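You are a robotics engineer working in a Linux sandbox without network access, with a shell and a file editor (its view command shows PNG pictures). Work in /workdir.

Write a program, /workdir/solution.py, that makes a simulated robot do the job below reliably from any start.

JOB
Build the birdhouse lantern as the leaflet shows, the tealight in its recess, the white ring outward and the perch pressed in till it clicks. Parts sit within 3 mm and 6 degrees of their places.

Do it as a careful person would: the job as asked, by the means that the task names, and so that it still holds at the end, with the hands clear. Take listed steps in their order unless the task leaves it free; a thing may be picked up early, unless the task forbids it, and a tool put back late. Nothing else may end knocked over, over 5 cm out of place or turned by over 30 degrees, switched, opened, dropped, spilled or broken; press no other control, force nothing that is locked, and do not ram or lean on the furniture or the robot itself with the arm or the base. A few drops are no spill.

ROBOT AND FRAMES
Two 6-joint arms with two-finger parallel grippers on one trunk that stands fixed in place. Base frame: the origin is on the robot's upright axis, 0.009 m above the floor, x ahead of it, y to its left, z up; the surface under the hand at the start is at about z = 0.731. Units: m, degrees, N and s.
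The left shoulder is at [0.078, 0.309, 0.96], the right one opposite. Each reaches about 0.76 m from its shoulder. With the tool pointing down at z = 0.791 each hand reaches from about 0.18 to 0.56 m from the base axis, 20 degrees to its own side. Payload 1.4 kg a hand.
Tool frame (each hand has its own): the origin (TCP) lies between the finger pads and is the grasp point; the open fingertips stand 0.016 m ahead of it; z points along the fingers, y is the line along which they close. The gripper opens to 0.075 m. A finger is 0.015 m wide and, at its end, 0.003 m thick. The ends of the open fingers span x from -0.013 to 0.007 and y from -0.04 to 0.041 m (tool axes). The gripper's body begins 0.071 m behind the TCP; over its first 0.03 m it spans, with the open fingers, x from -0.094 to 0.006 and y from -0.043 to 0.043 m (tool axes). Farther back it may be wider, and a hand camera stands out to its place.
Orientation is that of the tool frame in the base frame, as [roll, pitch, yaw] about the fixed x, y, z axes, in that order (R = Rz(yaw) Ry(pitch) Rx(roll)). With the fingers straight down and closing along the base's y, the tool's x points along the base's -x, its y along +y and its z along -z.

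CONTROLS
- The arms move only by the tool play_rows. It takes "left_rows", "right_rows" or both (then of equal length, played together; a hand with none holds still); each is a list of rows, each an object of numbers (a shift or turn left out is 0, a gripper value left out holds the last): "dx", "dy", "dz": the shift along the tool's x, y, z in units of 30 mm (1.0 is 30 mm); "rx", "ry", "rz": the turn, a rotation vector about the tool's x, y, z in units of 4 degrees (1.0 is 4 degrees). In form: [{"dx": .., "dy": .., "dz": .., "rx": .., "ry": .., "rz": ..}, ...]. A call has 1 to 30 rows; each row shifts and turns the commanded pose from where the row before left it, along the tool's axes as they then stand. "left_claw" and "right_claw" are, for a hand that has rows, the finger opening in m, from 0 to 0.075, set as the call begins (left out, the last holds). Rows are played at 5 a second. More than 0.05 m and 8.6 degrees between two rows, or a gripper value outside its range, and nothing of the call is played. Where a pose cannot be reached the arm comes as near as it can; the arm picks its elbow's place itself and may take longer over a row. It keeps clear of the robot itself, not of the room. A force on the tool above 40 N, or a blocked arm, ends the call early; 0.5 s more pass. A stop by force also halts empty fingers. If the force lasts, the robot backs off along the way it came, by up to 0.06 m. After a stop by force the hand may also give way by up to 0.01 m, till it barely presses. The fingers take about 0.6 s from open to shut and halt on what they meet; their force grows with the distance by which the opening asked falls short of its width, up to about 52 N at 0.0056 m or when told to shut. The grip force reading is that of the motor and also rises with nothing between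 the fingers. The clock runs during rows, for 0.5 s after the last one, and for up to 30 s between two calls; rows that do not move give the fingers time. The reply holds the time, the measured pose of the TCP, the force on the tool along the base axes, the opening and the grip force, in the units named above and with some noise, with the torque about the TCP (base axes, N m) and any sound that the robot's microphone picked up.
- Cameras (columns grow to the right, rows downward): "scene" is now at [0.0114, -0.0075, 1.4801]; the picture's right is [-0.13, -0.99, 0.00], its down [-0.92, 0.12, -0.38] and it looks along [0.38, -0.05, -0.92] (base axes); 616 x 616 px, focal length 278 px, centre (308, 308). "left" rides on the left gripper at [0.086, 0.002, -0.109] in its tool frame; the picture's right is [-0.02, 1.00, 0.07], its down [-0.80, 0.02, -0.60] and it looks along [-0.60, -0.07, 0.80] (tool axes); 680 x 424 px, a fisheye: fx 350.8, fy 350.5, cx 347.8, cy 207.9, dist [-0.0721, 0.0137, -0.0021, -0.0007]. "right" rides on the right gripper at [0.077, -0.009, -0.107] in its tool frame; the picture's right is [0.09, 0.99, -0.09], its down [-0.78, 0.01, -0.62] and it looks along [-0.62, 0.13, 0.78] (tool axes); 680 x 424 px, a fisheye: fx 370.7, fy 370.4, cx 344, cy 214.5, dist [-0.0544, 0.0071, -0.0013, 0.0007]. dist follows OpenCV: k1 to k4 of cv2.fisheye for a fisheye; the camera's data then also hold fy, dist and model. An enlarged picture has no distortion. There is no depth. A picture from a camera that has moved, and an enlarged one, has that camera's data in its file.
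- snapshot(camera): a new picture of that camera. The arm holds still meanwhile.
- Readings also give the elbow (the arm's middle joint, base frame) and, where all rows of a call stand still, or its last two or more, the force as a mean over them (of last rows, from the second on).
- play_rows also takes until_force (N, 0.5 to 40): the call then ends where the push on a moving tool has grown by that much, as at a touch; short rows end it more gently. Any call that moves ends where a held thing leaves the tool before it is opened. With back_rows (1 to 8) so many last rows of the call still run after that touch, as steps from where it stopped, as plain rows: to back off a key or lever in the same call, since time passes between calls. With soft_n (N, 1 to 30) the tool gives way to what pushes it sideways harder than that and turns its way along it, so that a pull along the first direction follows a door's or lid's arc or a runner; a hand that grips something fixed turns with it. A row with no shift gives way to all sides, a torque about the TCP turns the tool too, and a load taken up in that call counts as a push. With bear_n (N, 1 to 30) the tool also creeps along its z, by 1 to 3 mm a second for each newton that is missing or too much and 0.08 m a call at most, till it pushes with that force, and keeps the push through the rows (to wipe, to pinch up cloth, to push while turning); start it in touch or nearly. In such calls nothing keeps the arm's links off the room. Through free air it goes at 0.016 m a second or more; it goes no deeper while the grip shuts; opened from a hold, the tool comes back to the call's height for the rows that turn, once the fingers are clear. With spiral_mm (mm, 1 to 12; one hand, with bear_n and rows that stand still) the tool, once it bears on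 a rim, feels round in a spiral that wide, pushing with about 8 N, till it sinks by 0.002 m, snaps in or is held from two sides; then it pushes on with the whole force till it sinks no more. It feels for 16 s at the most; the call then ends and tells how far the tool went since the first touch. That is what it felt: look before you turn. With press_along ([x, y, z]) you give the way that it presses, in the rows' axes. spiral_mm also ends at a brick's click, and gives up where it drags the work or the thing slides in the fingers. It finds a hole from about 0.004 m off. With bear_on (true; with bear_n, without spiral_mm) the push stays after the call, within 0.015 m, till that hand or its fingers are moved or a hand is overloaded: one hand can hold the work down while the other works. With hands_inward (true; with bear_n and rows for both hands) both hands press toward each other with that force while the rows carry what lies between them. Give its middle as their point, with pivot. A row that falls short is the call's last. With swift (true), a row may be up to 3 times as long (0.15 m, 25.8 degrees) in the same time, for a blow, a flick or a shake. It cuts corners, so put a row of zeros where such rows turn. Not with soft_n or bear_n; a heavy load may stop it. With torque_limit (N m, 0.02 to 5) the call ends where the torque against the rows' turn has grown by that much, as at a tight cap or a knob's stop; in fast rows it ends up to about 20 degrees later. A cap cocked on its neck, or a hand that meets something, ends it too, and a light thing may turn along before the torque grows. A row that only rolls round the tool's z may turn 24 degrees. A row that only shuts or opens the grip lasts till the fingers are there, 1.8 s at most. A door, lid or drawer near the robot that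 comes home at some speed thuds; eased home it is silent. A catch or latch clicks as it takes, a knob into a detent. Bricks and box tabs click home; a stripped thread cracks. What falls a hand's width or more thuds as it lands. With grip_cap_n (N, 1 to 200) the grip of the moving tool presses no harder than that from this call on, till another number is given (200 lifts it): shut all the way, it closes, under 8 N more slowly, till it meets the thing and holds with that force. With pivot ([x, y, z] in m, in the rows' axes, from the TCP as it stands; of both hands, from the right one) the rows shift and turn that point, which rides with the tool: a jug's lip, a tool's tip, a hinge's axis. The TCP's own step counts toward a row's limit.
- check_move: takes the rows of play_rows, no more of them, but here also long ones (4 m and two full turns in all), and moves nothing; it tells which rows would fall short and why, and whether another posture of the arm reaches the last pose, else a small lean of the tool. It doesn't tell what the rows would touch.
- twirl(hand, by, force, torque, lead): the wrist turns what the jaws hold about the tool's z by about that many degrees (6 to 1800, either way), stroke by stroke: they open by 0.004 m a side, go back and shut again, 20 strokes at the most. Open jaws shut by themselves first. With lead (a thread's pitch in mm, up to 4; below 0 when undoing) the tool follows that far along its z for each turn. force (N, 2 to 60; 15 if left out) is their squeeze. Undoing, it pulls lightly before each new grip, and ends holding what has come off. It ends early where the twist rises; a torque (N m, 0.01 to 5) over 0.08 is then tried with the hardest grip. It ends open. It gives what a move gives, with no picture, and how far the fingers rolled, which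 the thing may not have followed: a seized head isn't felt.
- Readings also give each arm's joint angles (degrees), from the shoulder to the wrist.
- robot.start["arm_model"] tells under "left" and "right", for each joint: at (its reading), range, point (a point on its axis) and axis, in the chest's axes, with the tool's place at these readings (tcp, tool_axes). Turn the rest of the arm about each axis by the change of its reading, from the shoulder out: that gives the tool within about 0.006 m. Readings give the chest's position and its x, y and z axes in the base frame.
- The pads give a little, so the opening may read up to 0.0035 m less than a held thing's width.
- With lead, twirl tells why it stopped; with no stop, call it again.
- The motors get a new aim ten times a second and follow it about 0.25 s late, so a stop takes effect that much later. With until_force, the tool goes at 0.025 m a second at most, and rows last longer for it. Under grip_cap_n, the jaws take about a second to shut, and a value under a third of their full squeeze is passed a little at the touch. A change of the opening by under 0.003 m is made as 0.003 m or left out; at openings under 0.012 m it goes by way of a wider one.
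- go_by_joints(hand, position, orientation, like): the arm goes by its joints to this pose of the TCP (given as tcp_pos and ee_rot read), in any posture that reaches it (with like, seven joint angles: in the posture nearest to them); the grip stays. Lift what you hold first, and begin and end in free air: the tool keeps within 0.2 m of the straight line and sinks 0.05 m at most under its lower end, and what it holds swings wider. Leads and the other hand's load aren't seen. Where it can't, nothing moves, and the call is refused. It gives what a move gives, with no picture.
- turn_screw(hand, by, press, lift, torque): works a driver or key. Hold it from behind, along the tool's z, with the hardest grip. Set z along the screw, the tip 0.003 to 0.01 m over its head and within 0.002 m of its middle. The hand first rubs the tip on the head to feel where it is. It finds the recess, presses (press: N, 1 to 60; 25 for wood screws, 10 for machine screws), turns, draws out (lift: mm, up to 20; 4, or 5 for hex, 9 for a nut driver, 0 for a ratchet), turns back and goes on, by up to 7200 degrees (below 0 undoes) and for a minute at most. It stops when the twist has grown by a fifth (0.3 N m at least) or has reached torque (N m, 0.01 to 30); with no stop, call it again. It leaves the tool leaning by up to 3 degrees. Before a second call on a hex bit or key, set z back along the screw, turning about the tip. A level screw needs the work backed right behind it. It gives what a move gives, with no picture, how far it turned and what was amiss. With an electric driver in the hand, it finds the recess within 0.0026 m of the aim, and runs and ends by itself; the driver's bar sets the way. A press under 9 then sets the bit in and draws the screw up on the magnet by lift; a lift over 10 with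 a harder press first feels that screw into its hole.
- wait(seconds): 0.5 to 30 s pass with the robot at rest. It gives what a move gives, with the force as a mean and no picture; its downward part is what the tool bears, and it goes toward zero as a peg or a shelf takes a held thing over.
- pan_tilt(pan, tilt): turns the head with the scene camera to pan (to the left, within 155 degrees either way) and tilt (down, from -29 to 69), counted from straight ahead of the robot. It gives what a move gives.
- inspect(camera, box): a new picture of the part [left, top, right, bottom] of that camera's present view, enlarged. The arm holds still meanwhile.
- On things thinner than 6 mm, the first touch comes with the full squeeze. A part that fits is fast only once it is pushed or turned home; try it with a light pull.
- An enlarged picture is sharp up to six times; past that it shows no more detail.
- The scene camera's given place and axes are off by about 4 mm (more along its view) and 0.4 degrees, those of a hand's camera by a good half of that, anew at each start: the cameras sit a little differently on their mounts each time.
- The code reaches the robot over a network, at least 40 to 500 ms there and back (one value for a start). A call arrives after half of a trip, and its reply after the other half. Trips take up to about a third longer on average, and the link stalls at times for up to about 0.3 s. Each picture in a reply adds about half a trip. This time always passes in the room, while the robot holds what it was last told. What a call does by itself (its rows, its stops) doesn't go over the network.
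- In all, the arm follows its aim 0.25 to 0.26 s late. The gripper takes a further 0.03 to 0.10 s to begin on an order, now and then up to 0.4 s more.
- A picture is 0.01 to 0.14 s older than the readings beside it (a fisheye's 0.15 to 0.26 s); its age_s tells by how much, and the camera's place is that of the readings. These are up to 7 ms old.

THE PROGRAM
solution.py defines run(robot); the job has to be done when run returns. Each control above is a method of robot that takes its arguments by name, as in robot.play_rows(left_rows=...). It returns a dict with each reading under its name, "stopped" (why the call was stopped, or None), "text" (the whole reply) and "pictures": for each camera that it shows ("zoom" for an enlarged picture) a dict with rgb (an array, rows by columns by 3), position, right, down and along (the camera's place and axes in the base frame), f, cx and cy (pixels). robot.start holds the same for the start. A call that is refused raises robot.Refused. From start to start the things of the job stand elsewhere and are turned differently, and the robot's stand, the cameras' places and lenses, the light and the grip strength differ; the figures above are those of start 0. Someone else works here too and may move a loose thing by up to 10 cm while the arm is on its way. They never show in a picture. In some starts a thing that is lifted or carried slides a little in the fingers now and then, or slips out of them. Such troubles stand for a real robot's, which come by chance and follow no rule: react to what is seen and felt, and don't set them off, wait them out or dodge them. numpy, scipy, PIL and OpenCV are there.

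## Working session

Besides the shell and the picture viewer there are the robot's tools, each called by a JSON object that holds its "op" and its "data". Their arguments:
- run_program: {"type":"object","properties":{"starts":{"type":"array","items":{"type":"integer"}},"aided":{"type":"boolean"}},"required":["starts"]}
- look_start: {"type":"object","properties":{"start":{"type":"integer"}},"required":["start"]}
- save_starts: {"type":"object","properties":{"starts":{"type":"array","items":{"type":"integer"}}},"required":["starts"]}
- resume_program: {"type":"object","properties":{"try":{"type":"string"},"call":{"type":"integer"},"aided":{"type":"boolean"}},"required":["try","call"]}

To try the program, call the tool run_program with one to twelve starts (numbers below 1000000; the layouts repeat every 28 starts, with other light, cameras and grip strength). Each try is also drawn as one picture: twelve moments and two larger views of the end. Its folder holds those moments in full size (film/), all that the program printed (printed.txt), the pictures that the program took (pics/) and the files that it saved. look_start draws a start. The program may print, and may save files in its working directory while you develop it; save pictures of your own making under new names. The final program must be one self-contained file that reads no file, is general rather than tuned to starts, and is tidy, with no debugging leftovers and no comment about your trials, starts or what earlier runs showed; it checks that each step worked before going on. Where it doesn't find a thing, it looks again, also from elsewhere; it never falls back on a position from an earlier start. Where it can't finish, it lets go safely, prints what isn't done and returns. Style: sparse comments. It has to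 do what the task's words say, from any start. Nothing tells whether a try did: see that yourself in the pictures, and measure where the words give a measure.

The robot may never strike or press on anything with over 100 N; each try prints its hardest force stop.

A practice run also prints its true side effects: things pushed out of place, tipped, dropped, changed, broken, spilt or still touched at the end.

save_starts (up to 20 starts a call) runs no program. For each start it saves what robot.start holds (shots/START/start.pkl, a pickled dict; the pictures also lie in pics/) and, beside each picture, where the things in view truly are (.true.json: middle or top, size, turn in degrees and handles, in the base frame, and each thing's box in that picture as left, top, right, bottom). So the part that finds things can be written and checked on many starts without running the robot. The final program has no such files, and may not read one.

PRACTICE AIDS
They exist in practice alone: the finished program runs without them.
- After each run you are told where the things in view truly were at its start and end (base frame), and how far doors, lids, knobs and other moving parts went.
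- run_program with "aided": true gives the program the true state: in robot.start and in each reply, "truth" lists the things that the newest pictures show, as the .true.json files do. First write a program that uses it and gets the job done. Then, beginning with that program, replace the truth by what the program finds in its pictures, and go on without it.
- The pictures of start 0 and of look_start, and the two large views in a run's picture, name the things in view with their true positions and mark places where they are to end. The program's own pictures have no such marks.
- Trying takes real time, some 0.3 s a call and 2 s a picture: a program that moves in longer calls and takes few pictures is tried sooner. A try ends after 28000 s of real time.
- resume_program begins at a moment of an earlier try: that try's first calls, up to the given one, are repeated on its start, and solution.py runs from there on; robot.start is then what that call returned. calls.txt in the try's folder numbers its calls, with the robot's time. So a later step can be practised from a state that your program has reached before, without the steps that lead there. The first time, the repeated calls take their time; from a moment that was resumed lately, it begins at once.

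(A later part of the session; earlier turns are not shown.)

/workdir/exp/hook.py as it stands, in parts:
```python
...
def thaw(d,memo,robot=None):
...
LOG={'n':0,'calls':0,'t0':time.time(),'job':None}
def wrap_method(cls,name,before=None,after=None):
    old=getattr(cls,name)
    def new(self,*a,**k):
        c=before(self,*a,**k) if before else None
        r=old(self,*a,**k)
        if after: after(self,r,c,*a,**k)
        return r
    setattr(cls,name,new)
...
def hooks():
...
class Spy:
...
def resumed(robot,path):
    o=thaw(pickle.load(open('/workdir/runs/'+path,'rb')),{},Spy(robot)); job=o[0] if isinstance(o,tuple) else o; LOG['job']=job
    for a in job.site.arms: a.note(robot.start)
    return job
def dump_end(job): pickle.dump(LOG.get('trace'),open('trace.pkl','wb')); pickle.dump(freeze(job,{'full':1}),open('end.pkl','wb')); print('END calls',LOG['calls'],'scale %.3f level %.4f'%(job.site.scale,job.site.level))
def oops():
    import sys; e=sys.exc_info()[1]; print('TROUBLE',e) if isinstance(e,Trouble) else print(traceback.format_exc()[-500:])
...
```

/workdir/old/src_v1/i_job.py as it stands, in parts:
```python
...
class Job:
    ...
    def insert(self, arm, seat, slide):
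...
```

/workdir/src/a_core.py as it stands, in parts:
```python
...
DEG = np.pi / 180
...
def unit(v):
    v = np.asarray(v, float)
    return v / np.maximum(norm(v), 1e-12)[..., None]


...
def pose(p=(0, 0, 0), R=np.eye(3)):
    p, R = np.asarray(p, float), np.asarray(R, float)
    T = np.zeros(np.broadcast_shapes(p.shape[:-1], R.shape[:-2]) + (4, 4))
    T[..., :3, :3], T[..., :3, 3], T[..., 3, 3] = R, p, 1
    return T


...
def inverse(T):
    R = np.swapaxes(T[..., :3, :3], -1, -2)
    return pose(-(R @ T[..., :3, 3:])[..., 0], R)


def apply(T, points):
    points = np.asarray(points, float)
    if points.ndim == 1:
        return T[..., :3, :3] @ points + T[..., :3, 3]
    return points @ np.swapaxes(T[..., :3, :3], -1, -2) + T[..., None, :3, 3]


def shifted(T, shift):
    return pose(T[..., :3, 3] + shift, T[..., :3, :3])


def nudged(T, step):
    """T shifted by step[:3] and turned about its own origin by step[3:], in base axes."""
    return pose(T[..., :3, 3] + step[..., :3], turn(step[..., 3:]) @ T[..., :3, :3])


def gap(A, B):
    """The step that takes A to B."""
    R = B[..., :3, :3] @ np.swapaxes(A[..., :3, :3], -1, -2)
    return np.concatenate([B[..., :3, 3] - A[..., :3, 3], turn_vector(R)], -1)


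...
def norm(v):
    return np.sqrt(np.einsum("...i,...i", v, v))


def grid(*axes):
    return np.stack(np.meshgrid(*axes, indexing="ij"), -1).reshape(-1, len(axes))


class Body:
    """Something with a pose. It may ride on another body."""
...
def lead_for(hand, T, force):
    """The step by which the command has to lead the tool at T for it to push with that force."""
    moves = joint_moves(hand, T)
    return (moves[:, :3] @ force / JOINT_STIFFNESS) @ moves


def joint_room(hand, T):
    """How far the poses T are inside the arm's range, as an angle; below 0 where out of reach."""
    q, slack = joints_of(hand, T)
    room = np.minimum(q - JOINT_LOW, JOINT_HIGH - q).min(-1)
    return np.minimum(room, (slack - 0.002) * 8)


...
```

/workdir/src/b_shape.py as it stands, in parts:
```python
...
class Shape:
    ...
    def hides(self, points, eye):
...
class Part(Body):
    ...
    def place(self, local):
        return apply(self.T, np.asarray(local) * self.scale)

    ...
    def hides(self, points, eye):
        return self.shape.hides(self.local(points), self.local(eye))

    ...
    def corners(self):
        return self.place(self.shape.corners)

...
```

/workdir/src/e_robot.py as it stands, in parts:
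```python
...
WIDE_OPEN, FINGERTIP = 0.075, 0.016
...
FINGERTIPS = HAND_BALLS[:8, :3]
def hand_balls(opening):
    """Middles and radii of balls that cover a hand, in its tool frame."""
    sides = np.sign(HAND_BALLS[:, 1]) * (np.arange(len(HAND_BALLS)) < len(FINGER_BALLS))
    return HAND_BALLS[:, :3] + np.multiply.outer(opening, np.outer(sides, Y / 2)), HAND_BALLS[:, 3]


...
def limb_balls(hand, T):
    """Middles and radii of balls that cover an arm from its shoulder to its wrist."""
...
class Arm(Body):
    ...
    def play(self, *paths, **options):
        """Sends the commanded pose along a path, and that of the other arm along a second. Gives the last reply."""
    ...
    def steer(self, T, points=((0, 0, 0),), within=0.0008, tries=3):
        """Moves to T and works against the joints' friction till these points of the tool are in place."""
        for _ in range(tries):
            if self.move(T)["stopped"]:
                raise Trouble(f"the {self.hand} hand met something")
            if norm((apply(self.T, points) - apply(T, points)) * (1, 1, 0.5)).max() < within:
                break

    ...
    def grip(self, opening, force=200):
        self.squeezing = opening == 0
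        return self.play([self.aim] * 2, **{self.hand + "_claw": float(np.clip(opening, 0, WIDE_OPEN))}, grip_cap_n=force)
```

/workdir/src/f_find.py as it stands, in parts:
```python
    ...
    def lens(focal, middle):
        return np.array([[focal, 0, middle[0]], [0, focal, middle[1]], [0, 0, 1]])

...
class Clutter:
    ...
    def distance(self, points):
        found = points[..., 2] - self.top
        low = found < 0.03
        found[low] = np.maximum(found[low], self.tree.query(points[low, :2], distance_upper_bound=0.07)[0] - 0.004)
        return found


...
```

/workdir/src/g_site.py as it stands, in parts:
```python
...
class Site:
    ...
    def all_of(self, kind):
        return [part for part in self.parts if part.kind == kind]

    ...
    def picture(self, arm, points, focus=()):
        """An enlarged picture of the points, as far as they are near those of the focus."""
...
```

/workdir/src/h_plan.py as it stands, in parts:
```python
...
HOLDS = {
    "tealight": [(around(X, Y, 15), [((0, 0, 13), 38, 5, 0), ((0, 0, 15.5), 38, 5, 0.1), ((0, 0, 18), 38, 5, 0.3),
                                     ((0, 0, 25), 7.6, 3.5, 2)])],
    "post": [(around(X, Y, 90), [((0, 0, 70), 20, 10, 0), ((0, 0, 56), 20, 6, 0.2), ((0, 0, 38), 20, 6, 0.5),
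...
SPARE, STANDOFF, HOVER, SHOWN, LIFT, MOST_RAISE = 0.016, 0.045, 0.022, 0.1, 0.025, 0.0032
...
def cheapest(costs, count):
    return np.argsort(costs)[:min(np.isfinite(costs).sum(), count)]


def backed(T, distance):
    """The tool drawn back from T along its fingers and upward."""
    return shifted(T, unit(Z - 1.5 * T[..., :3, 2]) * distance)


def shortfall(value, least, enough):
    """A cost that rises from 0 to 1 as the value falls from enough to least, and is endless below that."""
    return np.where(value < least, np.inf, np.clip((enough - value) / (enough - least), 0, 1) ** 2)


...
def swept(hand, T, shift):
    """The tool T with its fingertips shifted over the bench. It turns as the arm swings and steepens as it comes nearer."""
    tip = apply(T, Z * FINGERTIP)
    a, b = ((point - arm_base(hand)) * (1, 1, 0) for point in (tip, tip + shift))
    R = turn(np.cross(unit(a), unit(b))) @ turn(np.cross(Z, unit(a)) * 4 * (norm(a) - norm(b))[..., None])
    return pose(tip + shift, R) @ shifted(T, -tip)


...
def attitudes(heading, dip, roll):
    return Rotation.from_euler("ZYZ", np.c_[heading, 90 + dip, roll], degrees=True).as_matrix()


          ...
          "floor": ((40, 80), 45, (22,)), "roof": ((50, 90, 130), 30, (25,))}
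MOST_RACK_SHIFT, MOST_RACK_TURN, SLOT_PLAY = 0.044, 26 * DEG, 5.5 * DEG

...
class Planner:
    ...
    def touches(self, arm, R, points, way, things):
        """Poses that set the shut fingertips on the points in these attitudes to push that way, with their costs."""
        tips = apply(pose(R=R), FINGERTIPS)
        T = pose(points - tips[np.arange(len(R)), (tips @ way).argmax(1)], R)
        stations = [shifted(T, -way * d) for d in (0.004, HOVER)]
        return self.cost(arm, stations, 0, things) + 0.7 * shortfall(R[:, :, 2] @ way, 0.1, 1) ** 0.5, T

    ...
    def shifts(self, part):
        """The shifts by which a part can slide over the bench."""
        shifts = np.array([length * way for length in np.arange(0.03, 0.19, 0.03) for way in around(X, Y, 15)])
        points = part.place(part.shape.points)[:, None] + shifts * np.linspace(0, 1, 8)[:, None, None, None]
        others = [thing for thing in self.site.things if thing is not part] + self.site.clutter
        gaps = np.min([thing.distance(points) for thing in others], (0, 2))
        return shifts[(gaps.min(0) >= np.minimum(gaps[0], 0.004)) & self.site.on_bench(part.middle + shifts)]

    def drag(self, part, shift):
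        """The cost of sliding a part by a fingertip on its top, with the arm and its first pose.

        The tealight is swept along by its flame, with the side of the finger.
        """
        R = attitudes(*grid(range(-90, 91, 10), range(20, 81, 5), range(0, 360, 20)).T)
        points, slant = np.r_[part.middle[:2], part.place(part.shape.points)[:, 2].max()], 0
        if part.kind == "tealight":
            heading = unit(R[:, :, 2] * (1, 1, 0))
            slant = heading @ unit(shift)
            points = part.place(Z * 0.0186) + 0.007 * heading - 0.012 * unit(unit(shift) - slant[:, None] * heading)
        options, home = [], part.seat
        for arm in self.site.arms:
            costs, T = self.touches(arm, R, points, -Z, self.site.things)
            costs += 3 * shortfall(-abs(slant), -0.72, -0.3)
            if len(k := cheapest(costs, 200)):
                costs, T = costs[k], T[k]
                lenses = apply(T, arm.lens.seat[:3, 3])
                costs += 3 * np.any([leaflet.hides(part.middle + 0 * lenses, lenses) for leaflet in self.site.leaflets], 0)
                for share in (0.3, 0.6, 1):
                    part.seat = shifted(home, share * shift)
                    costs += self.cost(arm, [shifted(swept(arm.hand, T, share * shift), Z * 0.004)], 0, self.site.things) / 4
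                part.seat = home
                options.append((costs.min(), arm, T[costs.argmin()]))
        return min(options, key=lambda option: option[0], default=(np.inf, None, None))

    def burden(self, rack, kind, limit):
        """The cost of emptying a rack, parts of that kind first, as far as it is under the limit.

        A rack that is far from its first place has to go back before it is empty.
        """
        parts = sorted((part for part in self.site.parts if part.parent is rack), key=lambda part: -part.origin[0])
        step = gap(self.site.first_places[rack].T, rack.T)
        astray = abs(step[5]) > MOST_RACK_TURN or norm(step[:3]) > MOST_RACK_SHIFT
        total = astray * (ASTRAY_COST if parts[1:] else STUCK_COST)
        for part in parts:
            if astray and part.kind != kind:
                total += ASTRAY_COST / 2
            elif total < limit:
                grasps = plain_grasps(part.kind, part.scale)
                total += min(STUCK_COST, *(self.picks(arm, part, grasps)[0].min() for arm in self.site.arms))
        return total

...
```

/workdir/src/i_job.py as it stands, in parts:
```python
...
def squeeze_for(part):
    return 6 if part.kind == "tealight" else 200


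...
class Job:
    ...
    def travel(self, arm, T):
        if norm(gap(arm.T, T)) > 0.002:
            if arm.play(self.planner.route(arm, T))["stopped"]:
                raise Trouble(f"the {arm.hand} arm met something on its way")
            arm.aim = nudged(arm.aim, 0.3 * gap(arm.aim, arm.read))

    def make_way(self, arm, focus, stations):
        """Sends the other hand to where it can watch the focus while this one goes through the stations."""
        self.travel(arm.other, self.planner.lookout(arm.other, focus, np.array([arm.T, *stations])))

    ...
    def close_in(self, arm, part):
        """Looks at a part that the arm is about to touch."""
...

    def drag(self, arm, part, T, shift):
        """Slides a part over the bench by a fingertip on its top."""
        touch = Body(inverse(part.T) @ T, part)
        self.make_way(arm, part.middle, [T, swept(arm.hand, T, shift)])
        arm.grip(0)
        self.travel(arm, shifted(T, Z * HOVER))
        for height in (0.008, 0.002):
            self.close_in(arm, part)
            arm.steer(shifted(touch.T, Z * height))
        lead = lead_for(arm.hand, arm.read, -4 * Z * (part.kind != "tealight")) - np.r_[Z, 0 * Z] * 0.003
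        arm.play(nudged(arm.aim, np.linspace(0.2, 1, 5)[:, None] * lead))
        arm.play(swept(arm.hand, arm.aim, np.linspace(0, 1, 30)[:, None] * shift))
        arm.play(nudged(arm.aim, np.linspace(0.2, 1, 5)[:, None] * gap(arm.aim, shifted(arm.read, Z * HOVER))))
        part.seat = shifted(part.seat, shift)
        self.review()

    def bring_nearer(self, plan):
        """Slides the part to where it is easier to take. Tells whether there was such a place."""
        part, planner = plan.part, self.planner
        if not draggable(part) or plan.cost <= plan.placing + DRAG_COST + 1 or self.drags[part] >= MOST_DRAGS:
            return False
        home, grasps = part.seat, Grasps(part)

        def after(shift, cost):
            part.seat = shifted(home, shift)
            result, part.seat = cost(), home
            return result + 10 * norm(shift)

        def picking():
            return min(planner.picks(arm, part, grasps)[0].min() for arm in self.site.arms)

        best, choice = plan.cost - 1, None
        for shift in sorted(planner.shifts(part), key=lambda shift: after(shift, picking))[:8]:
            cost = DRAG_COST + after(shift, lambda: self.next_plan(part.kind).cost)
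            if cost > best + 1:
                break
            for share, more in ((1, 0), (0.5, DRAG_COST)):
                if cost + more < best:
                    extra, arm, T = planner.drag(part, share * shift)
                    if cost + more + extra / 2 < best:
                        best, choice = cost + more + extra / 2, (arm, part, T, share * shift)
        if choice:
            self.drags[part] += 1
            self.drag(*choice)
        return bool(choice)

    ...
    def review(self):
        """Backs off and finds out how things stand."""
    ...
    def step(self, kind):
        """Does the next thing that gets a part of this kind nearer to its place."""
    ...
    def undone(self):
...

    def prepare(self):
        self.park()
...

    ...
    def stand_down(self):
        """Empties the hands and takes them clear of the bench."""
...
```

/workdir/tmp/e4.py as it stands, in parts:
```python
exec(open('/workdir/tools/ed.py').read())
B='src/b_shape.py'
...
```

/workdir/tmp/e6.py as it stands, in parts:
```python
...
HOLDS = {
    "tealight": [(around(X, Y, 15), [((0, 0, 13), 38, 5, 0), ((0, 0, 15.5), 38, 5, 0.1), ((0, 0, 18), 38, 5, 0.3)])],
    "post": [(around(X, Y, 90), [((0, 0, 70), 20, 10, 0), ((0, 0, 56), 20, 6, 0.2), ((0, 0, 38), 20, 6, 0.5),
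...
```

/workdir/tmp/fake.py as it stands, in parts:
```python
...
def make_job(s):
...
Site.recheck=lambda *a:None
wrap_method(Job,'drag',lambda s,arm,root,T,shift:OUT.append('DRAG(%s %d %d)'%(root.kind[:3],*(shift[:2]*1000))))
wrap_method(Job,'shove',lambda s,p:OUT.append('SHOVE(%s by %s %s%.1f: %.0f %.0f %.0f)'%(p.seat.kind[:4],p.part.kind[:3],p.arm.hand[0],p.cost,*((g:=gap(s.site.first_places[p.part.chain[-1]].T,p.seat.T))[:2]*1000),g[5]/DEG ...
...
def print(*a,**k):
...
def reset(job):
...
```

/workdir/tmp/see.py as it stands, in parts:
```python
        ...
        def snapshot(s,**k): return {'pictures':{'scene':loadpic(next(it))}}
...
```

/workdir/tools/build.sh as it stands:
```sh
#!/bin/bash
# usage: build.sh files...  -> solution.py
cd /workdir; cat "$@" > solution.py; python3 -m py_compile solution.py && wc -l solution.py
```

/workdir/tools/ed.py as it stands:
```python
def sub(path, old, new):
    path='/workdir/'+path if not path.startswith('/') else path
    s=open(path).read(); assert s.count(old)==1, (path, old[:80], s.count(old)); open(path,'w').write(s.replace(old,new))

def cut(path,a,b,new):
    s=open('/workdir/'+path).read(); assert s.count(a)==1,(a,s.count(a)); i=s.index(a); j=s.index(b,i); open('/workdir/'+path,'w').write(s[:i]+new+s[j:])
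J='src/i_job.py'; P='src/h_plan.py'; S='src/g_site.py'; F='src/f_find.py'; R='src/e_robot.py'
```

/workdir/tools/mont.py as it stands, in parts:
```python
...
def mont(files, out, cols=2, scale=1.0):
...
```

View /workdir/tmp/a.png

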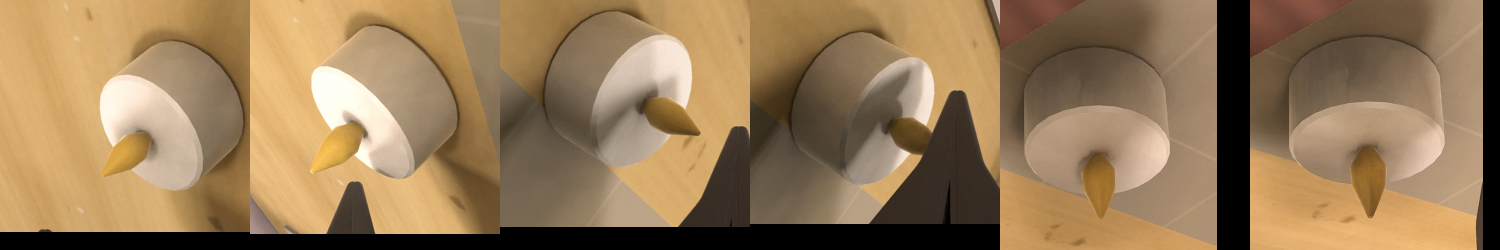

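```bash
cd /workdir && python3 - <<'E'
exec(open('/workdir/tools/ed.py').read())
sub(P,'''((0, 0, 18), 38, 5, 0.3),
                                     ((0, 0, 25), 7.6, 3.5, 2)])],''','''((0, 0, 18), 38, 5, 0.3)])],''')
cut(P,'    def drag(self, part, shift):','    def burden(','''    def purchases(self, arm, part, shift):
        """Tool poses from which the part can be slid, with their costs: behind it, on top of it, or round its flame."""
        R, way = attitudes(*grid(range(-90, 91, 10), range(20, 81, 4), range(0, 360, 15)).T), unit(shift)
        if part.kind == "tealight":
            T = pose(part.place(Z * 0.026) - R[:, :, 2] * (FINGERTIP - 0.005), R)
            lowest = apply(T, hand_balls(FLAME_GAP)[0][:8])[..., 2].min(1)
            T = shifted(T, (part.place(Z * 0.0186)[2] - lowest)[:, None] * Z)
            cost = self.cost(arm, [shifted(T, Z * height) for height in (0.004, HOVER)], FLAME_GAP, self.site.things)
            return cost + 6 * shortfall(-abs(R[:, 2, 1]), -0.8, 0), T
        points = part.place(part.shape.points)
        top = points[(points[:, 2] - 0.1 * norm(points - part.middle)).argmax()]
        line = np.linspace(part.middle, part.middle - 0.12 * way, 61)
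        behind = np.r_[line[part.distance(line) < 0.009][-1, :2], self.site.level]
        (a, A), (b, B) = (self.touches(arm, R, point, -Z, self.site.things) for point in (behind, top))
        return np.r_[a, b + 2], np.r_[A, B]

    def drag(self, part, shift):
        """The cost of sliding a part with the fingertips, with the arm and its first pose."""
        options, home = [], part.seat
        for arm in self.site.arms:
            costs, T = self.purchases(arm, part, shift)
            if len(k := cheapest(costs, 200)):
                costs, T = costs[k], T[k]
                lenses = apply(T, arm.lens.seat[:3, 3])
                others = [thing for thing in self.site.things if thing is not part]
                costs += 6 * np.any([thing.hides(part.middle + 0 * lenses, lenses) for thing in others], 0)
                for share in (0.3, 0.6, 1):
                    part.seat = shifted(home, share * shift)
                    costs += self.cost(arm, [shifted(swept(arm.hand, T, share * shift), Z * 0.004)], 0, others) / 4
                part.seat = home
                options.append((costs.min(), arm, T[costs.argmin()]))
        return min(options, key=lambda option: option[0], default=(np.inf, None, None))

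''')
sub(P,'''        options, home = [], part.seat
        for arm in self.site.arms:
            costs, T = self.purchases''','''        options, others = [], [thing for thing in self.site.things if thing is not part]
        for arm in self.site.arms:
            costs, T = self.purchases''')
sub(P,'''                others = [thing for thing in self.site.things if thing is not part]
                costs += 6''','''                costs += 6''')
sub(P,'''                    part.seat = shifted(home, share * shift)
''','')
sub(P,''' 0, others) / 4
                part.seat = home
''',''' 0, others) / 4
''')
sub(P,'MOST_RACK_SHIFT, MOST_RACK_TURN, SLOT_PLAY = 0.044, 26 * DEG, 5.5 * DEG','MOST_RACK_SHIFT, MOST_RACK_TURN, SLOT_PLAY, FLAME_GAP = 0.044, 26 * DEG, 5.5 * DEG, 0.015')
cut(J,'    def drag(self, arm','    def bring_nearer','''    def drag(self, arm, part, T, shift):
        """Slides a part over the bench with the fingertips. The tealight is pinched lightly by its flame."""
        touch, pinched = Body(inverse(part.T) @ T, part), part.kind == "tealight"
        self.make_way(arm, part.middle, [T, swept(arm.hand, T, shift)])
        arm.grip(FLAME_GAP * pinched)
        self.travel(arm, shifted(T, Z * HOVER))
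        for height in (0.012, 0.002):
            self.close_in(arm, part)
            arm.steer(shifted(touch.T, Z * height))
        if pinched:
            arm.grip(0, squeeze_for(part))
        elif apply(T, FINGERTIPS)[:, 2].min() > part.corners[:, 2].max() - 0.006:
            lead = lead_for(arm.hand, arm.read, -5 * Z) - np.r_[Z, 0 * Z] * 0.004
            arm.play(nudged(arm.aim, np.linspace(0.2, 1, 5)[:, None] * lead))
        arm.play(swept(arm.hand, arm.aim, np.linspace(0, 1, 30)[:, None] * shift))
        arm.grip(FLAME_GAP * pinched)
        arm.play(nudged(arm.aim, np.linspace(0.2, 1, 5)[:, None] * gap(arm.aim, shifted(arm.read, Z * HOVER))))
        part.seat = shifted(part.seat, shift)
        self.review()

''')
E
sed -i "s/OUT.append('DRAG(%s %d %d)'%(root.kind\[:3\],\*(shift\[:2\]\*1000)))/OUT.append('DRAG(%s %d %d dip%.0f tilt%.0f)'%(root.kind[:3],*(shift[:2]*1000),np.arcsin(-T[2,2])\/DEG,np.arcsin(T[2,1])\/DEG))/" tmp/fake.py
python3 tmp/fake.py 11 17 tea all & python3 tmp/fake.py 26 tea all; wait
```

```text
11 DRAG(tea -127 -127 dip44 tilt46) te:r1.1(30,30 sl1) 43s
26 <<THERE IS NO WAY TO TAKE THE TEALIGHT TO ITS PLACE>> 51s
17 DRAG(tea -14 25 dip44 tilt-11) te:l3.6(40,40 sl3) 47s
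```

```bash
cd /workdir && cat > tmp/fl.py <<'E'
import sys; __name__='x'
exec(open('/workdir/tmp/fake.py').read())
for s in (11,26):
    job=make_job(s); reset(job); (part,)=job.site.all_of('tealight'); a=job.site.arms[0]
    G=grid(range(-60, 31, 5), range(16, 61, 4), range(-120, 121, 15)); R=attitudes(*G.T)
    T = pose(part.place(Z * 0.026) - R[:, :, 2] * (FINGERTIP - 0.005), R)
    lowest = apply(T, hand_balls(FLAME_GAP)[0][:8])[..., 2].min(1)
    T = shifted(T, (part.place(Z * 0.0186)[2] - lowest+.004)[:, None] * Z)
    room=joint_room('left',T); k=room>3*DEG; G,T,room=G[k],T[k],room[k]
    (middles, radii), (limbs, girths) = hand_balls(FLAME_GAP), limb_balls('left', T)
    points, radii = np.concatenate([apply(T, middles), limbs[:, 3:]], 1), np.r_[radii, girths[3:]]
    th=job.site.things; D=np.array([(t.distance(points)-radii).min(1) for t in th]+[(points[...,2]-job.site.level-radii).min(1)]); names=[t.kind for t in th]+['bench']
    print(s,len(G))
    for roll in range(-120,121,15):
        k=np.flatnonzero(G[:,2]==roll)
        if len(k):
            i=k[D[:,k].min(0).argmax()]; print('  ',G[i],'tilt %.0f room %.0f gap %.0f'%(np.arcsin(T[i,2,1])/DEG,room[i]/DEG,D[:,i].min()*1000),names[D[:,i].argmin()])
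E
python3 tmp/fl.py
```

```text
11 1222
   [ -40   32 -120] tilt -47 room 6 gap -3 tealight
   [ -35   36 -105] tilt -51 room 5 gap -1 tealight
   [-20  44 -90] tilt -46 room 3 gap 1 tealight
   [-10  44 -75] tilt -44 room 3 gap 1 tealight
   [-15  40 -60] tilt -42 room 4 gap -1 tealight
   [-10  36 -45] tilt -35 room 8 gap -2 tealight
   [ -5  36 -30] tilt -24 room 5 gap 0 tealight
   [ -5  36 -15] tilt -12 room 3 gap -3 post rack
   [-20  36   0] tilt 0 room 3 gap -9 post rack
   [-15  36  15] tilt 12 room 3 gap -5 post rack
   [-40  36  30] tilt 24 room 4 gap 0 tealight
   [-45  36  45] tilt 35 room 5 gap -2 tealight
   [-45  40  60] tilt 42 room 4 gap -1 tealight
   [-35  44  75] tilt 44 room 4 gap 1 tealight
   [-20  44  90] tilt 46 room 5 gap 1 tealight
   [-15  44 105] tilt 44 room 6 gap -0 tealight
   [ -5  44 120] tilt 39 room 3 gap -1 tealight
26 660
   [ -15   36 -120] tilt -44 room 4 gap -2 tealight
   [   5   40 -105] tilt -48 room 4 gap -1 tealight
   [ -5  36 -90] tilt -54 room 4 gap 1 tealight
   [ 10  36 -75] tilt -51 room 3 gap -0 tealight
   [ -5  32 -60] tilt -47 room 4 gap -2 tealight
   [  0  24 -45] tilt -40 room 11 gap -2 tealight
   [ 10  28 -30] tilt -26 room 3 gap -4 leaflet
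   [-20  24 -15] tilt -14 room 5 gap -20 bench
   [-15  24   0] tilt 0 room 7 gap -26 bench
   [-15  28  15] tilt 13 room 3 gap -11 bench
   [-20  28  30] tilt 26 room 5 gap -2 bench
   [-40  24  45] tilt 40 room 5 gap -2 tealight
   [-30  28  60] tilt 50 room 8 gap -3 tealight
   [-40  32  75] tilt 55 room 4 gap -0 tealight
   [-50  24  90] tilt 66 room 4 gap 1 tealight
   [-10  28 105] tilt 59 room 12 gap -2 leaflet
   [ -5  36 120] tilt 44 room 4 gap -3 leaflet
```

```bash
cd /workdir && python3 - <<'E'
exec(open('/workdir/tools/ed.py').read())
cut(P,'            T = pose(part.place(Z * 0.026)','        points = part.place(part.shape.points)\n        top','''            T = pose(part.place(Z * 0.026) - R @ (0.002, 0, FINGERTIP - 0.005), R)
            balls = apply(T, hand_balls(FLAME_GAP)[0])
            lowest = (balls[..., 2] + (norm((balls - part.origin)[..., :2]) > 0.019)).min(1)
            T = shifted(T, (part.place(Z * 0.0176)[2] - lowest)[:, None] * Z)
            others = [thing for thing in self.site.things if thing is not part]
            return self.cost(arm, [T, backed(T, HOVER)], FLAME_GAP, others) + 6 * shortfall(-abs(R[:, 2, 1]), -0.85, 0), T
''')
sub(J,'''        self.travel(arm, shifted(T, Z * HOVER))
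        for height in (0.012, 0.002):
            self.close_in(arm, part)
            arm.steer(shifted(touch.T, Z * height))
''','''        up = gap(T, backed(T, 1))[:3] if pinched else Z
        self.travel(arm, shifted(T, up * STANDOFF))
        for height in (0.016, 0.002):
            self.close_in(arm, part)
            arm.steer(shifted(touch.T, up * height))
''')
E
python3 tmp/fake.py 11 17 tea all & python3 tmp/fake.py 26 tea all; wait
cat > exp/t2.py <<'E'

def truth(job,name='teal'):
    for cam in ('left','right','scene'):
        r=job.site.robot.snapshot(camera=cam); T=r['truth']; T=T['things'] if isinstance(T,dict) and 'things' in T else T
        for t in T:
            if name in t['name']: return np.array(t['centre']),t.get('tilt')
def run(robot):
    import os,glob
    s=os.getcwd().split('start')[-1]; t=robot.start['time']
    src={'54':'047_start54/job017.pkl','39':'047_start39/job017.pkl','17':'042_start17/job017.pkl'}
    hooks(); LOG['calls']=17
    best=None
    for k,f in src.items():
        job=thaw(pickle.load(open('/workdir/runs/'+f,'rb')),{},Spy(robot))[0]; d=norm(job.site.head.T[:3,2][:2]/norm(job.site.head.T[:3,2][:2])-[np.cos(p:=robot.start['head pan, tilt'][0]*DEG),np.sin(p)]) if 'head pan, tilt' in robot.start else norm(job.site.arms[0].read[:3,3]-robot.start['left_tcp_pos'])
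        if best is None or d<best[0]: best=(d,f)
    print(best); job=resumed(robot,best[1]); (t,)=job.site.all_of('tealight')
    wrap_method(Arm,'grip',lambda s,o,*a:norm(s.origin-t.origin)<.2 and job.site.picture(s,apply(s.T,grid((-.03,.03),(-.03,.03),[.01]))),lambda s,r,c,o,*a:norm(s.origin-t.origin)<.2 and job.site.picture(s,apply(s.T,grid((-.03,.03),(-.03,.03),[.01]))))
    for _ in range(5):
        try:
            if job.undone()[0]=='tealight': job.step('tealight')
        except Exception: oops(); job.review()
    job.stand_down(); dump_end(job)
E
tools/build.sh src/*.py exp/hook.py exp/t2.py
```

```text
11 DRAG(tea -90 -155 dip40 tilt-42) te:r2.7(40,40 sl3) 42s
26 DRAG(tea -120 0 dip28 tilt-50) te:l2.7(40,40 sl3) 56s
17 DRAG(tea -14 25 dip36 tilt24) te:l3.6(40,40 sl3) 41s
2757 solution.py
```

```bash
cd /workdir && cat > exp/t2.py <<'E'

def run(robot):
    hooks(); job=Job(Spy(robot)); job.mishaps=(Trouble,); job.prepare(); (t,)=job.site.all_of('tealight')
    pic=lambda s,*a:norm(s.origin-t.origin)<.2 and job.site.picture(s,apply(s.T,grid((-.02,.02),(-.02,.02),[.01])))
    wrap_method(Arm,'grip',pic,pic)
    for _ in range(5):
        try:
            if job.undone()[0]=='tealight': job.step('tealight')
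        except Exception: oops(); job.review()
    job.stand_down(); dump_end(job)
E
tools/build.sh src/*.py exp/hook.py exp/t2.py
```

```text
2745 solution.py
```

{"op": "run_program", "data": {"starts": [54,39,17]}}

```text
start 54: the program ran to its end; ended at 330 s after 126 calls; force stops 0; side effects: none; picture: runs/052_start54/film.png
truly, at the start (base frame, m): birdhouse floor middle [0.341, -0.016, 0.755], turned 88.0 degrees; corner post middle [0.496, 0.281, 0.796], turned 109.0 degrees; corner post middle [0.557, 0.302, 0.796], turned -161.0 degrees; corner post middle [0.515, 0.225, 0.796], turned -166.0 degrees; corner post middle [0.577, 0.246, 0.796], turned -161.0 degrees; entrance wall middle [0.575, -0.2, 0.813], turned -100.0 degrees; low wall middle [0.513, -0.189, 0.791], turned 80.0 degrees; low wall middle [0.494, -0.298, 0.791], turned 80.0 degrees; gable wall middle [0.556, -0.309, 0.813], turned -100.0 degrees; roof middle [0.387, 0.192, 0.784], turned -83.0 degrees; wooden bird middle [0.526, 0.024, 0.771], turned 6.0 degrees; battery tealight middle [0.779, 0.181, 0.765], turned 104.0 degrees; perch middle [0.484, -0.019, 0.754], turned -125.0 degrees; warp roller middle [0.365, 0.462, 0.763], turned -20.0 degrees; bead cup middle [0.378, 0.621, 0.758], turned -51.0 degrees; warp roller middle [0.447, 0.45, 0.763], turned -11.0 degrees
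truly, at the end (base frame, m): birdhouse floor middle [0.341, -0.016, 0.755], turned 88.0 degrees; corner post middle [0.496, 0.281, 0.796], turned 109.0 degrees; corner post middle [0.557, 0.302, 0.796], turned -161.0 degrees; corner post middle [0.515, 0.225, 0.796], turned -166.0 degrees; corner post middle [0.577, 0.246, 0.796], turned -160.0 degrees; entrance wall middle [0.575, -0.2, 0.813], turned -100.0 degrees; low wall middle [0.513, -0.189, 0.791], turned 80.0 degrees; low wall middle [0.494, -0.298, 0.791], turned 80.0 degrees; gable wall middle [0.556, -0.309, 0.813], turned -100.0 degrees; roof middle [0.387, 0.192, 0.784], turned -83.0 degrees; wooden bird middle [0.526, 0.024, 0.771], turned 6.0 degrees; battery tealight middle [0.796, 0.195, 0.765], turned 109.0 degrees; perch middle [0.484, -0.019, 0.754], turned -125.0 degrees; napkin holder middle [0.352, -0.495, 0.76], turned -96.0 degrees; warp roller middle [0.365, 0.462, 0.763], turned -20.0 degrees; bead cup middle [0.378, 0.621, 0.758], turned -51.0 degrees

start 39: the program ran to its end; ended at 421 s after 166 calls; force stops 0; side effects: none; picture: runs/052_start39/film.png
truly, at the start (base frame, m): birdhouse floor middle [0.522, -0.152, 0.74], turned -120.0 degrees; corner post middle [0.567, 0.176, 0.781], turned 163.0 degrees; corner post middle [0.627, 0.154, 0.781], turned 76.0 degrees; corner post middle [0.547, 0.122, 0.781], turned -22.0 degrees; corner post middle [0.607, 0.1, 0.781], turned 160.0 degrees; entrance wall middle [0.581, -0.353, 0.797], turned -120.0 degrees; low wall middle [0.527, -0.322, 0.776], turned 60.0 degrees; low wall middle [0.474, -0.416, 0.776], turned 60.0 degrees; gable wall middle [0.527, -0.447, 0.797], turned -120.0 degrees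; roof middle [0.395, 0.042, 0.768], turned -89.0 degrees; wooden bird middle [0.687, -0.15, 0.756], turned -157.0 degrees; battery tealight middle [0.729, 0.08, 0.75], turned 162.0 degrees; perch middle [0.326, -0.185, 0.739], turned -88.0 degrees; bead cup middle [0.44, 0.466, 0.743], turned -124.0 degrees; warp roller middle [0.437, 0.338, 0.749], turned -3.0 degrees; thumb nut middle [0.553, 0.566, 0.74], turned -149.0 degrees
truly, at the end (base frame, m): birdhouse floor middle [0.522, -0.152, 0.74], turned -120.0 degrees; corner post middle [0.567, 0.176, 0.781], turned 163.0 degrees; corner post middle [0.627, 0.154, 0.781], turned 77.0 degrees; corner post middle [0.547, 0.122, 0.781], turned -22.0 degrees; corner post middle [0.607, 0.1, 0.781], turned 155.0 degrees; entrance wall middle [0.581, -0.353, 0.797], turned -120.0 degrees; low wall middle [0.527, -0.322, 0.776], turned 60.0 degrees; low wall middle [0.474, -0.416, 0.776], turned 60.0 degrees; gable wall middle [0.527, -0.447, 0.797], turned -120.0 degrees; roof middle [0.395, 0.042, 0.768], turned -89.0 degrees; wooden bird middle [0.687, -0.15, 0.756], turned -157.0 degrees; battery tealight middle [0.753, 0.133, 0.75], turned -161.0 degrees; perch middle [0.326, -0.185, 0.739], turned -88.0 degrees; napkin holder middle [0.308, -0.6, 0.745], turned -102.0 degrees

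start 17: the program ran to its end; ended at 101 s after 69 calls; force stops 0; side effects: none; picture: runs/052_start17/film.png
truly, at the start (base frame, m): birdhouse floor middle [0.374, -0.148, 0.741], turned -178.0 degrees; corner post middle [0.329, 0.142, 0.783], turned 68.0 degrees; corner post middle [0.39, 0.118, 0.783], turned -107.0 degrees; corner post middle [0.307, 0.087, 0.783], turned 165.0 degrees; corner post middle [0.368, 0.062, 0.783], turned 61.0 degrees; entrance wall middle [0.464, -0.442, 0.8], turned -110.0 degrees; low wall middle [0.442, -0.315, 0.778], turned 70.0 degrees; low wall middle [0.404, -0.42, 0.778], turned 70.0 degrees; gable wall middle [0.502, -0.337, 0.8], turned -110.0 degrees; roof middle [0.54, 0.065, 0.771], turned -68.0 degrees; wooden bird middle [0.215, -0.395, 0.757], turned 22.0 degrees; battery tealight middle [0.695, 0.127, 0.752], turned 35.0 degrees; perch middle [0.329, -0.332, 0.74], turned -71.0 degrees; warp roller middle [0.38, 0.323, 0.748], turned -5.0 degrees; bead cup middle [0.414, 0.498, 0.744], turned -105.0 degrees; warp roller middle [0.459, 0.307, 0.748], turned 4.0 degrees
truly, at the end (base frame, m): birdhouse floor middle [0.375, -0.149, 0.741], turned -179.0 degrees; corner post middle [0.329, 0.142, 0.783], turned 68.0 degrees; corner post middle [0.39, 0.118, 0.783], turned -107.0 degrees; corner post middle [0.307, 0.087, 0.783], turned 165.0 degrees; corner post middle [0.368, 0.062, 0.783], turned 61.0 degrees; entrance wall middle [0.464, -0.442, 0.8], turned -110.0 degrees; low wall middle [0.442, -0.315, 0.778], turned 70.0 degrees; low wall middle [0.404, -0.42, 0.778], turned 70.0 degrees; gable wall middle [0.502, -0.337, 0.8], turned -110.0 degrees; roof middle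 [0.54, 0.065, 0.771], turned -68.0 degrees; wooden bird middle [0.215, -0.395, 0.757], turned 22.0 degrees; battery tealight middle [0.376, -0.149, 0.763], turned -65.0 degrees; perch middle [0.329, -0.332, 0.74], turned -71.0 degrees; napkin holder middle [0.228, -0.613, 0.747], turned -99.0 degrees; bead cup middle [0.414, 0.498, 0.744], turned -105.0 degrees
```

```bash
cd /workdir && for s in 54 39 17; do head -n 14 runs/052_start$s/log.txt | cut -c1-170; done; python3 - <<'E'
import cv2,sys,glob
sys.path.insert(0,'tools')
from mont import mont
ims=[]
for s in (54,39,17):
    fs=[f for f in sorted(glob.glob(f'runs/052_start{s}/pics/*zoom.png')) if int(f.split('/')[-1][:3])>20]
    import json
    fs=[f for f in fs if json.load(open(f[:-3]+'json'))['position'][2]<1.2][:6]; print([f[-12:-9] for f in fs])
    ims+=[cv2.resize(cv2.imread(f),(250,250)) for f in fs]
mont(ims,'tmp/a.png',6)
E
```

```text
DRAG c17 tealight left [-120.    0.]
 L1 c23 sl tea74 l[7.8 -7.7 7.6 | -1.6 -0.7 -0.4] r[4.3 -2.9 0.9 | -0.0 -0.0 -0.2] tea[-5.6 -1.2 5.1 | 0.0 -0.0 -2.0]
 L2 c28 sl tea73 l[-0.5 2.5 -0.0 | -0.9 0.2 0.4] r[0.3 1.5 0.6 | -0.0 -0.0 0.1] tea[1.0 0.3 0.1 | 0.0 -0.0 -0.7]
  grip c32 0.0 mm 0.5 N
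HUNT c47 tealight / 13 83 None [789. 180. 761.] lean 0  2s
dragged [-1.1 2.2 5.1 | -0.0 -0.0 13.6]
DRAG c47 tealight left [-104.   60.]
 L3 c53 sl tea75 tea[-0.1 0.1 0.2 | 0.0 0.0 -1.5]
 L4 c57 sl tea73 tea[0.5 0.1 0.1 | 0.0 -0.0 0.1]
  grip c62 0.0 mm 8.6 N
HUNT c77 tealight / 11 13 82 None [793. 177. 761.] lean 0  2s
dragged [3.8 -2.9 0.3 | -0.0 0.0 1.0]
DRAG c77 tealight left [-120.    0.]
 L5 c83 sl tea75 l[0.7 -0.4 1.5 | -0.1 -0.2 0.1] tea[0.5 -0.0 -0.2 | 0.0 -0.0 -1.3]
DRAG c17 tealight left [ -90. -156.]
 L1 c23 sl tea76 l[1.9 -4.0 6.7 | -3.4 1.0 0.0] r[4.1 1.5 3.2 | 0.0 -0.0 0.0] tea[-0.2 -0.1 -0.1 | 0.0 -0.0 0.8]
 L2 c26 sl tea76 l[0.8 1.8 0.1 | -0.3 0.3 0.1] r[1.4 1.0 0.7 | -0.0 0.0 0.0] tea[0.7 0.1 -0.4 | 0.0 -0.0 0.9]
  grip c30 0.0 mm 0.2 N
HUNT c46 tealight / 12 79 None [729.  78. 755.] lean 0  2s
dragged [7.1 4.0 -0.5 | 0.0 0.0 -14.0]
DRAG c46 tealight left [ -90. -156.]
 L3 c51 l tea79 l[0.4 0.3 2.3 | -0.4 -0.6 1.3] r[-1.0 -1.2 0.6 | 0.0 0.0 -0.0] tea[2.1 -1.9 -0.6 | 0.0 -0.0 0.3]
 L4 c54 l tea76 tea[0.8 -0.4 -0.2 | 0.0 -0.0 0.1]
  grip c57 0.0 mm 10.4 N
HUNT c73 tealight / 13 13 80 None [733.  88. 754.] lean 0  2s
dragged [4.1 10.1 -0.8 | -0.0 -0.0 14.1]
DRAG c73 tealight left [ -90. -156.]
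 L5 c78 l tea74 tea[1.6 -0.8 -0.0 | 0.0 -0.0 -0.2]
PLAN c17 t64 cpu28 tealight 5.5 left [[0.0, 0.0, 18.0]] pitch 40 40 skew 0/0 slide 0.003 [0. 0.] 
 L1 c26 sl tea73 l[0.0 -2.2 1.6 | -0.0 0.8 -0.4] r[2.3 -1.2 2.7 | 0.0 -0.0 -0.1] tea[1.4 0.4 -1.5 | 0.0 -0.0 2.2]
 L2 c28 l tea73 l[0.4 1.9 0.2 | 0.1 0.2 -0.2]
  grip c33 35.6 mm 9.0 N
 L3 c36 l tea*71 tea*[-8.0 0.2 -4.4 | -0.1 1.0 -0.0]
 L4 c40 slr flo94 tea*78 l[-4.2 0.0 -3.8 | 1.2 -0.6 1.7] r[-1.1 7.2 -6.3 | 0.5 1.3 1.9] flo[-2.0 1.0 3.2 | -0.0 -0.0 -0.1] tea*[-0.7 0.0 1.0 | -0.0 0.6 -0.2]
   miss [1.6, 1.3, 11.7] [0.7, 1.9, 2.5] [2, 2, 0]
 L5 c45 slr flo94 tea*79 tea*[0.1 -0.1 0.2 | -0.1 0.2 0.4]
   miss [1.0, -1.1, 5.7] [-0.1, -0.1, -0.3] [-3, -4, 1]
 L6 c54 lr flo82 tea*74 tea*[-0.3 0.0 0.6 | 0.3 -0.5 -0.3]
   miss [-0.0, -0.4, -1.6] [-0.7, -0.3, 0.3] [0, -1, 1]
 L7 c57 lr flo88 tea*75 tea*[-0.0 0.2 -0.4 | -0.0 0.1 -0.2]
   miss [0.3, -0.1, -2.2] [-0.8, -0.3, 0.5] [-1, -1, 3]
 L8 c60 lr flo84 tea*74 l[1.6 0.5 0.5 | 0.0 -0.2 0.3] tea*[-0.1 0.1 0.2 | 0.0 0.0 -0.3]
['028', '034', '037', '040', '043', '045']
['028', '031', '035', '037', '040', '042']
['026', '028', '030', '032', '037', '039']
```

View /workdir/tmp/a.png

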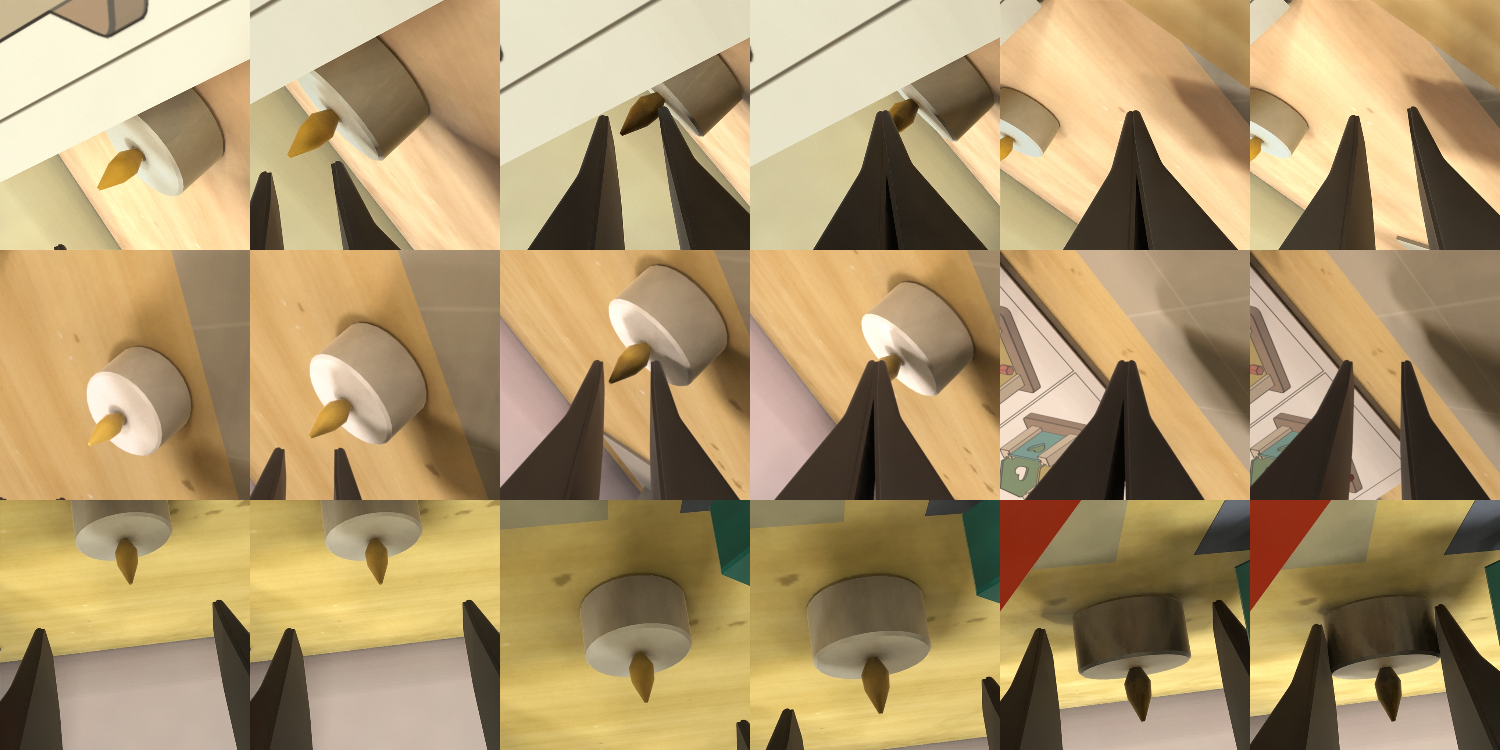

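```bash
cd /workdir && python3 - <<'E'
exec(open('/workdir/tools/ed.py').read())
cut(P,'    def purchases(self','    def burden(','''    def purchase(self, part, way, R, on_top):
        """Where fingertips in these attitudes touch a part to slide it that way, and the cost of that.

        They press on its top, or else push it from behind: the tealight by its flame, with their straight edge.
        """
        if part.kind == "tealight":
            heading, lid = unit(R[:, :, 2] * (1, 1, 0)), part.place(Z * 0.0186)
            edge = np.cross(Z, heading) * np.sign(R[:, 2, 1:2])
            if on_top:
                return lid - 0.008 * heading, 2 + 2 * heading @ way
            return lid + 0.009 * heading - 0.009 * edge, 4 * shortfall(edge @ way, 0.7, 1)
        if on_top:
            points = part.place(part.shape.points)
            return points[(points[:, 2] - 0.1 * norm(points - part.middle)).argmax()], 0
        line = np.linspace(part.middle, part.middle - 0.12 * way, 61)
        return np.r_[line[part.distance(line) < 0.009][-1, :2], self.site.level], 0

    def drag(self, part, shift, rather_on_top):
        """The cost of sliding a part with the shut fingers, with the arm and its first pose."""
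        R = attitudes(*grid(range(-90, 91, 8), range(20, 81, 4), range(0, 360, 15)).T)
        options, others = [], [thing for thing in self.site.things if thing is not part]
        for arm, on_top in itertools.product(self.site.arms, (False, True)):
            points, extra = self.purchase(part, unit(shift), R, on_top)
            costs, T = self.touches(arm, R, points, -Z, self.site.things)
            costs += extra + 3 * (on_top != rather_on_top)
            if len(k := cheapest(costs, 150)):
                costs, T = costs[k], T[k]
                lenses = apply(T, arm.lens.seat[:3, 3])
                costs += 6 * np.any([thing.hides(part.middle + 0 * lenses, lenses) for thing in others], 0)
                for share in (0.3, 0.6, 1):
                    costs += self.cost(arm, [shifted(swept(arm.hand, T, share * shift), Z * 0.004)], 0, others) / 4
                options.append((costs.min(), arm, T[costs.argmin()]))
        return min(options, key=lambda option: option[0], default=(np.inf, None, None))

''')
sub(P,'SLOT_PLAY, FLAME_GAP = 0.044, 26 * DEG, 5.5 * DEG, 0.015','SLOT_PLAY = 0.044, 26 * DEG, 5.5 * DEG')
cut(J,'    def drag(self, arm','    def bring_nearer','''    def drag(self, arm, part, T, shift):
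        """Slides a part over the bench with the shut fingers, which press down lightly."""
        touch = Body(inverse(part.T) @ T, part)
        self.make_way(arm, part.middle, [T, swept(arm.hand, T, shift)])
        arm.grip(0)
        self.travel(arm, shifted(T, Z * HOVER))
        for height in (0.008, 0.002):
            self.close_in(arm, part)
            arm.steer(shifted(touch.T, Z * height))
        lead = lead_for(arm.hand, arm.read, -4 * Z) - np.r_[Z, 0 * Z] * 0.003
        arm.play(nudged(arm.aim, np.linspace(0.2, 1, 5)[:, None] * lead))
        arm.play(swept(arm.hand, arm.aim, np.linspace(0, 1, 30)[:, None] * shift))
        arm.play(nudged(arm.aim, np.linspace(0.2, 1, 5)[:, None] * gap(arm.aim, shifted(arm.read, Z * HOVER))))
        part.seat = shifted(part.seat, shift)
        self.review()

''')
sub(J,'planner.drag(part, share * shift)','planner.drag(part, share * shift, self.drags[part] % 2 == 1)')
sub(J,'touch = Body(inverse(part.T) @ T, part)\n        self.make_way(arm, part.middle, [T, swept','start = part.middle\n        self.make_way(arm, part.middle, [T, swept')
sub(J,'arm.steer(shifted(touch.T, Z * height))','arm.steer(shifted(T, part.middle - start + Z * height))')
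E
python3 -c "
exec(open('/workdir/tools/dev.py').read())
R=attitudes(np.array([0]),np.array([30]),np.array([60]))[0]; print(R[:,0],R[2,1])"
sed -i "s/tilt%.0f)'%(root.kind\[:3\],\*(shift\[:2\]\*1000),/tilt%.0f head%.0f at %s)'%(root.kind[:3],*(shift[:2]*1000),/; s/np.arcsin(T\[2,1\])\/DEG))/np.arcsin(T[2,1])\/DEG,np.arctan2(T[1,2],T[0,2])\/DEG,((apply(T,Z*FINGERTIP)-root.middle)*1000).round()))/" tmp/fake.py
python3 tmp/fake.py 11 17 tea all & python3 tmp/fake.py 26 tea all; wait
```

```text
[-0.25   0.866 -0.433] 0.75
11 DRAG(tea -90 -155 dip36 tilt-44 head-2 at [13. 12.  7.]) te:r2.7(40,40 sl3) 40s
26 DRAG(tea -120 0 dip32 tilt55 head-34 at [-7. -1.  6.]) te:l2.7(40,40 sl3) 48s
17 DRAG(tea -7 28 dip40 tilt42 head-2 at [ 12. -13.   7.]) te:l4.0(40,40 sl3) 48s
```

```bash
cd /workdir && cat > exp/t2.py <<'E'

def run(robot):
    hooks()
    if robot.start['time']>1: job=resumed(robot,'047_start41/job542.pkl'); LOG['calls']=542; kind='perch'
    else: job=Job(Spy(robot)); job.mishaps=(Trouble,); job.prepare(); kind='tealight'
    (t,)=job.site.all_of(kind)
    pic=lambda s:norm(s.origin-t.origin)<.2 and s.opening<.002 and job.site.picture(s,apply(s.T,grid((-.02,.02),(-.02,.02),[.01])))
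    wrap_method(Arm,'play',lambda s,p,*a,**k:len(p)==30 and pic(s),lambda s,r,c,p,*a,**k:len(p)==30 and pic(s))
    for _ in range(6):
        try:
            if job.undone()[0]==kind: job.step(kind)
        except Exception: oops(); job.review()
    job.stand_down(); dump_end(job)
E
tools/build.sh src/*.py exp/hook.py exp/t2.py; ls runs/047_start41/job5*
```

```text
2746 solution.py
runs/047_start41/job518.pkl
runs/047_start41/job531.pkl
runs/047_start41/job533.pkl
runs/047_start41/job542.pkl
runs/047_start41/job558.pkl
runs/047_start41/job567.pkl
runs/047_start41/job580.pkl
runs/047_start41/job589.pkl
```

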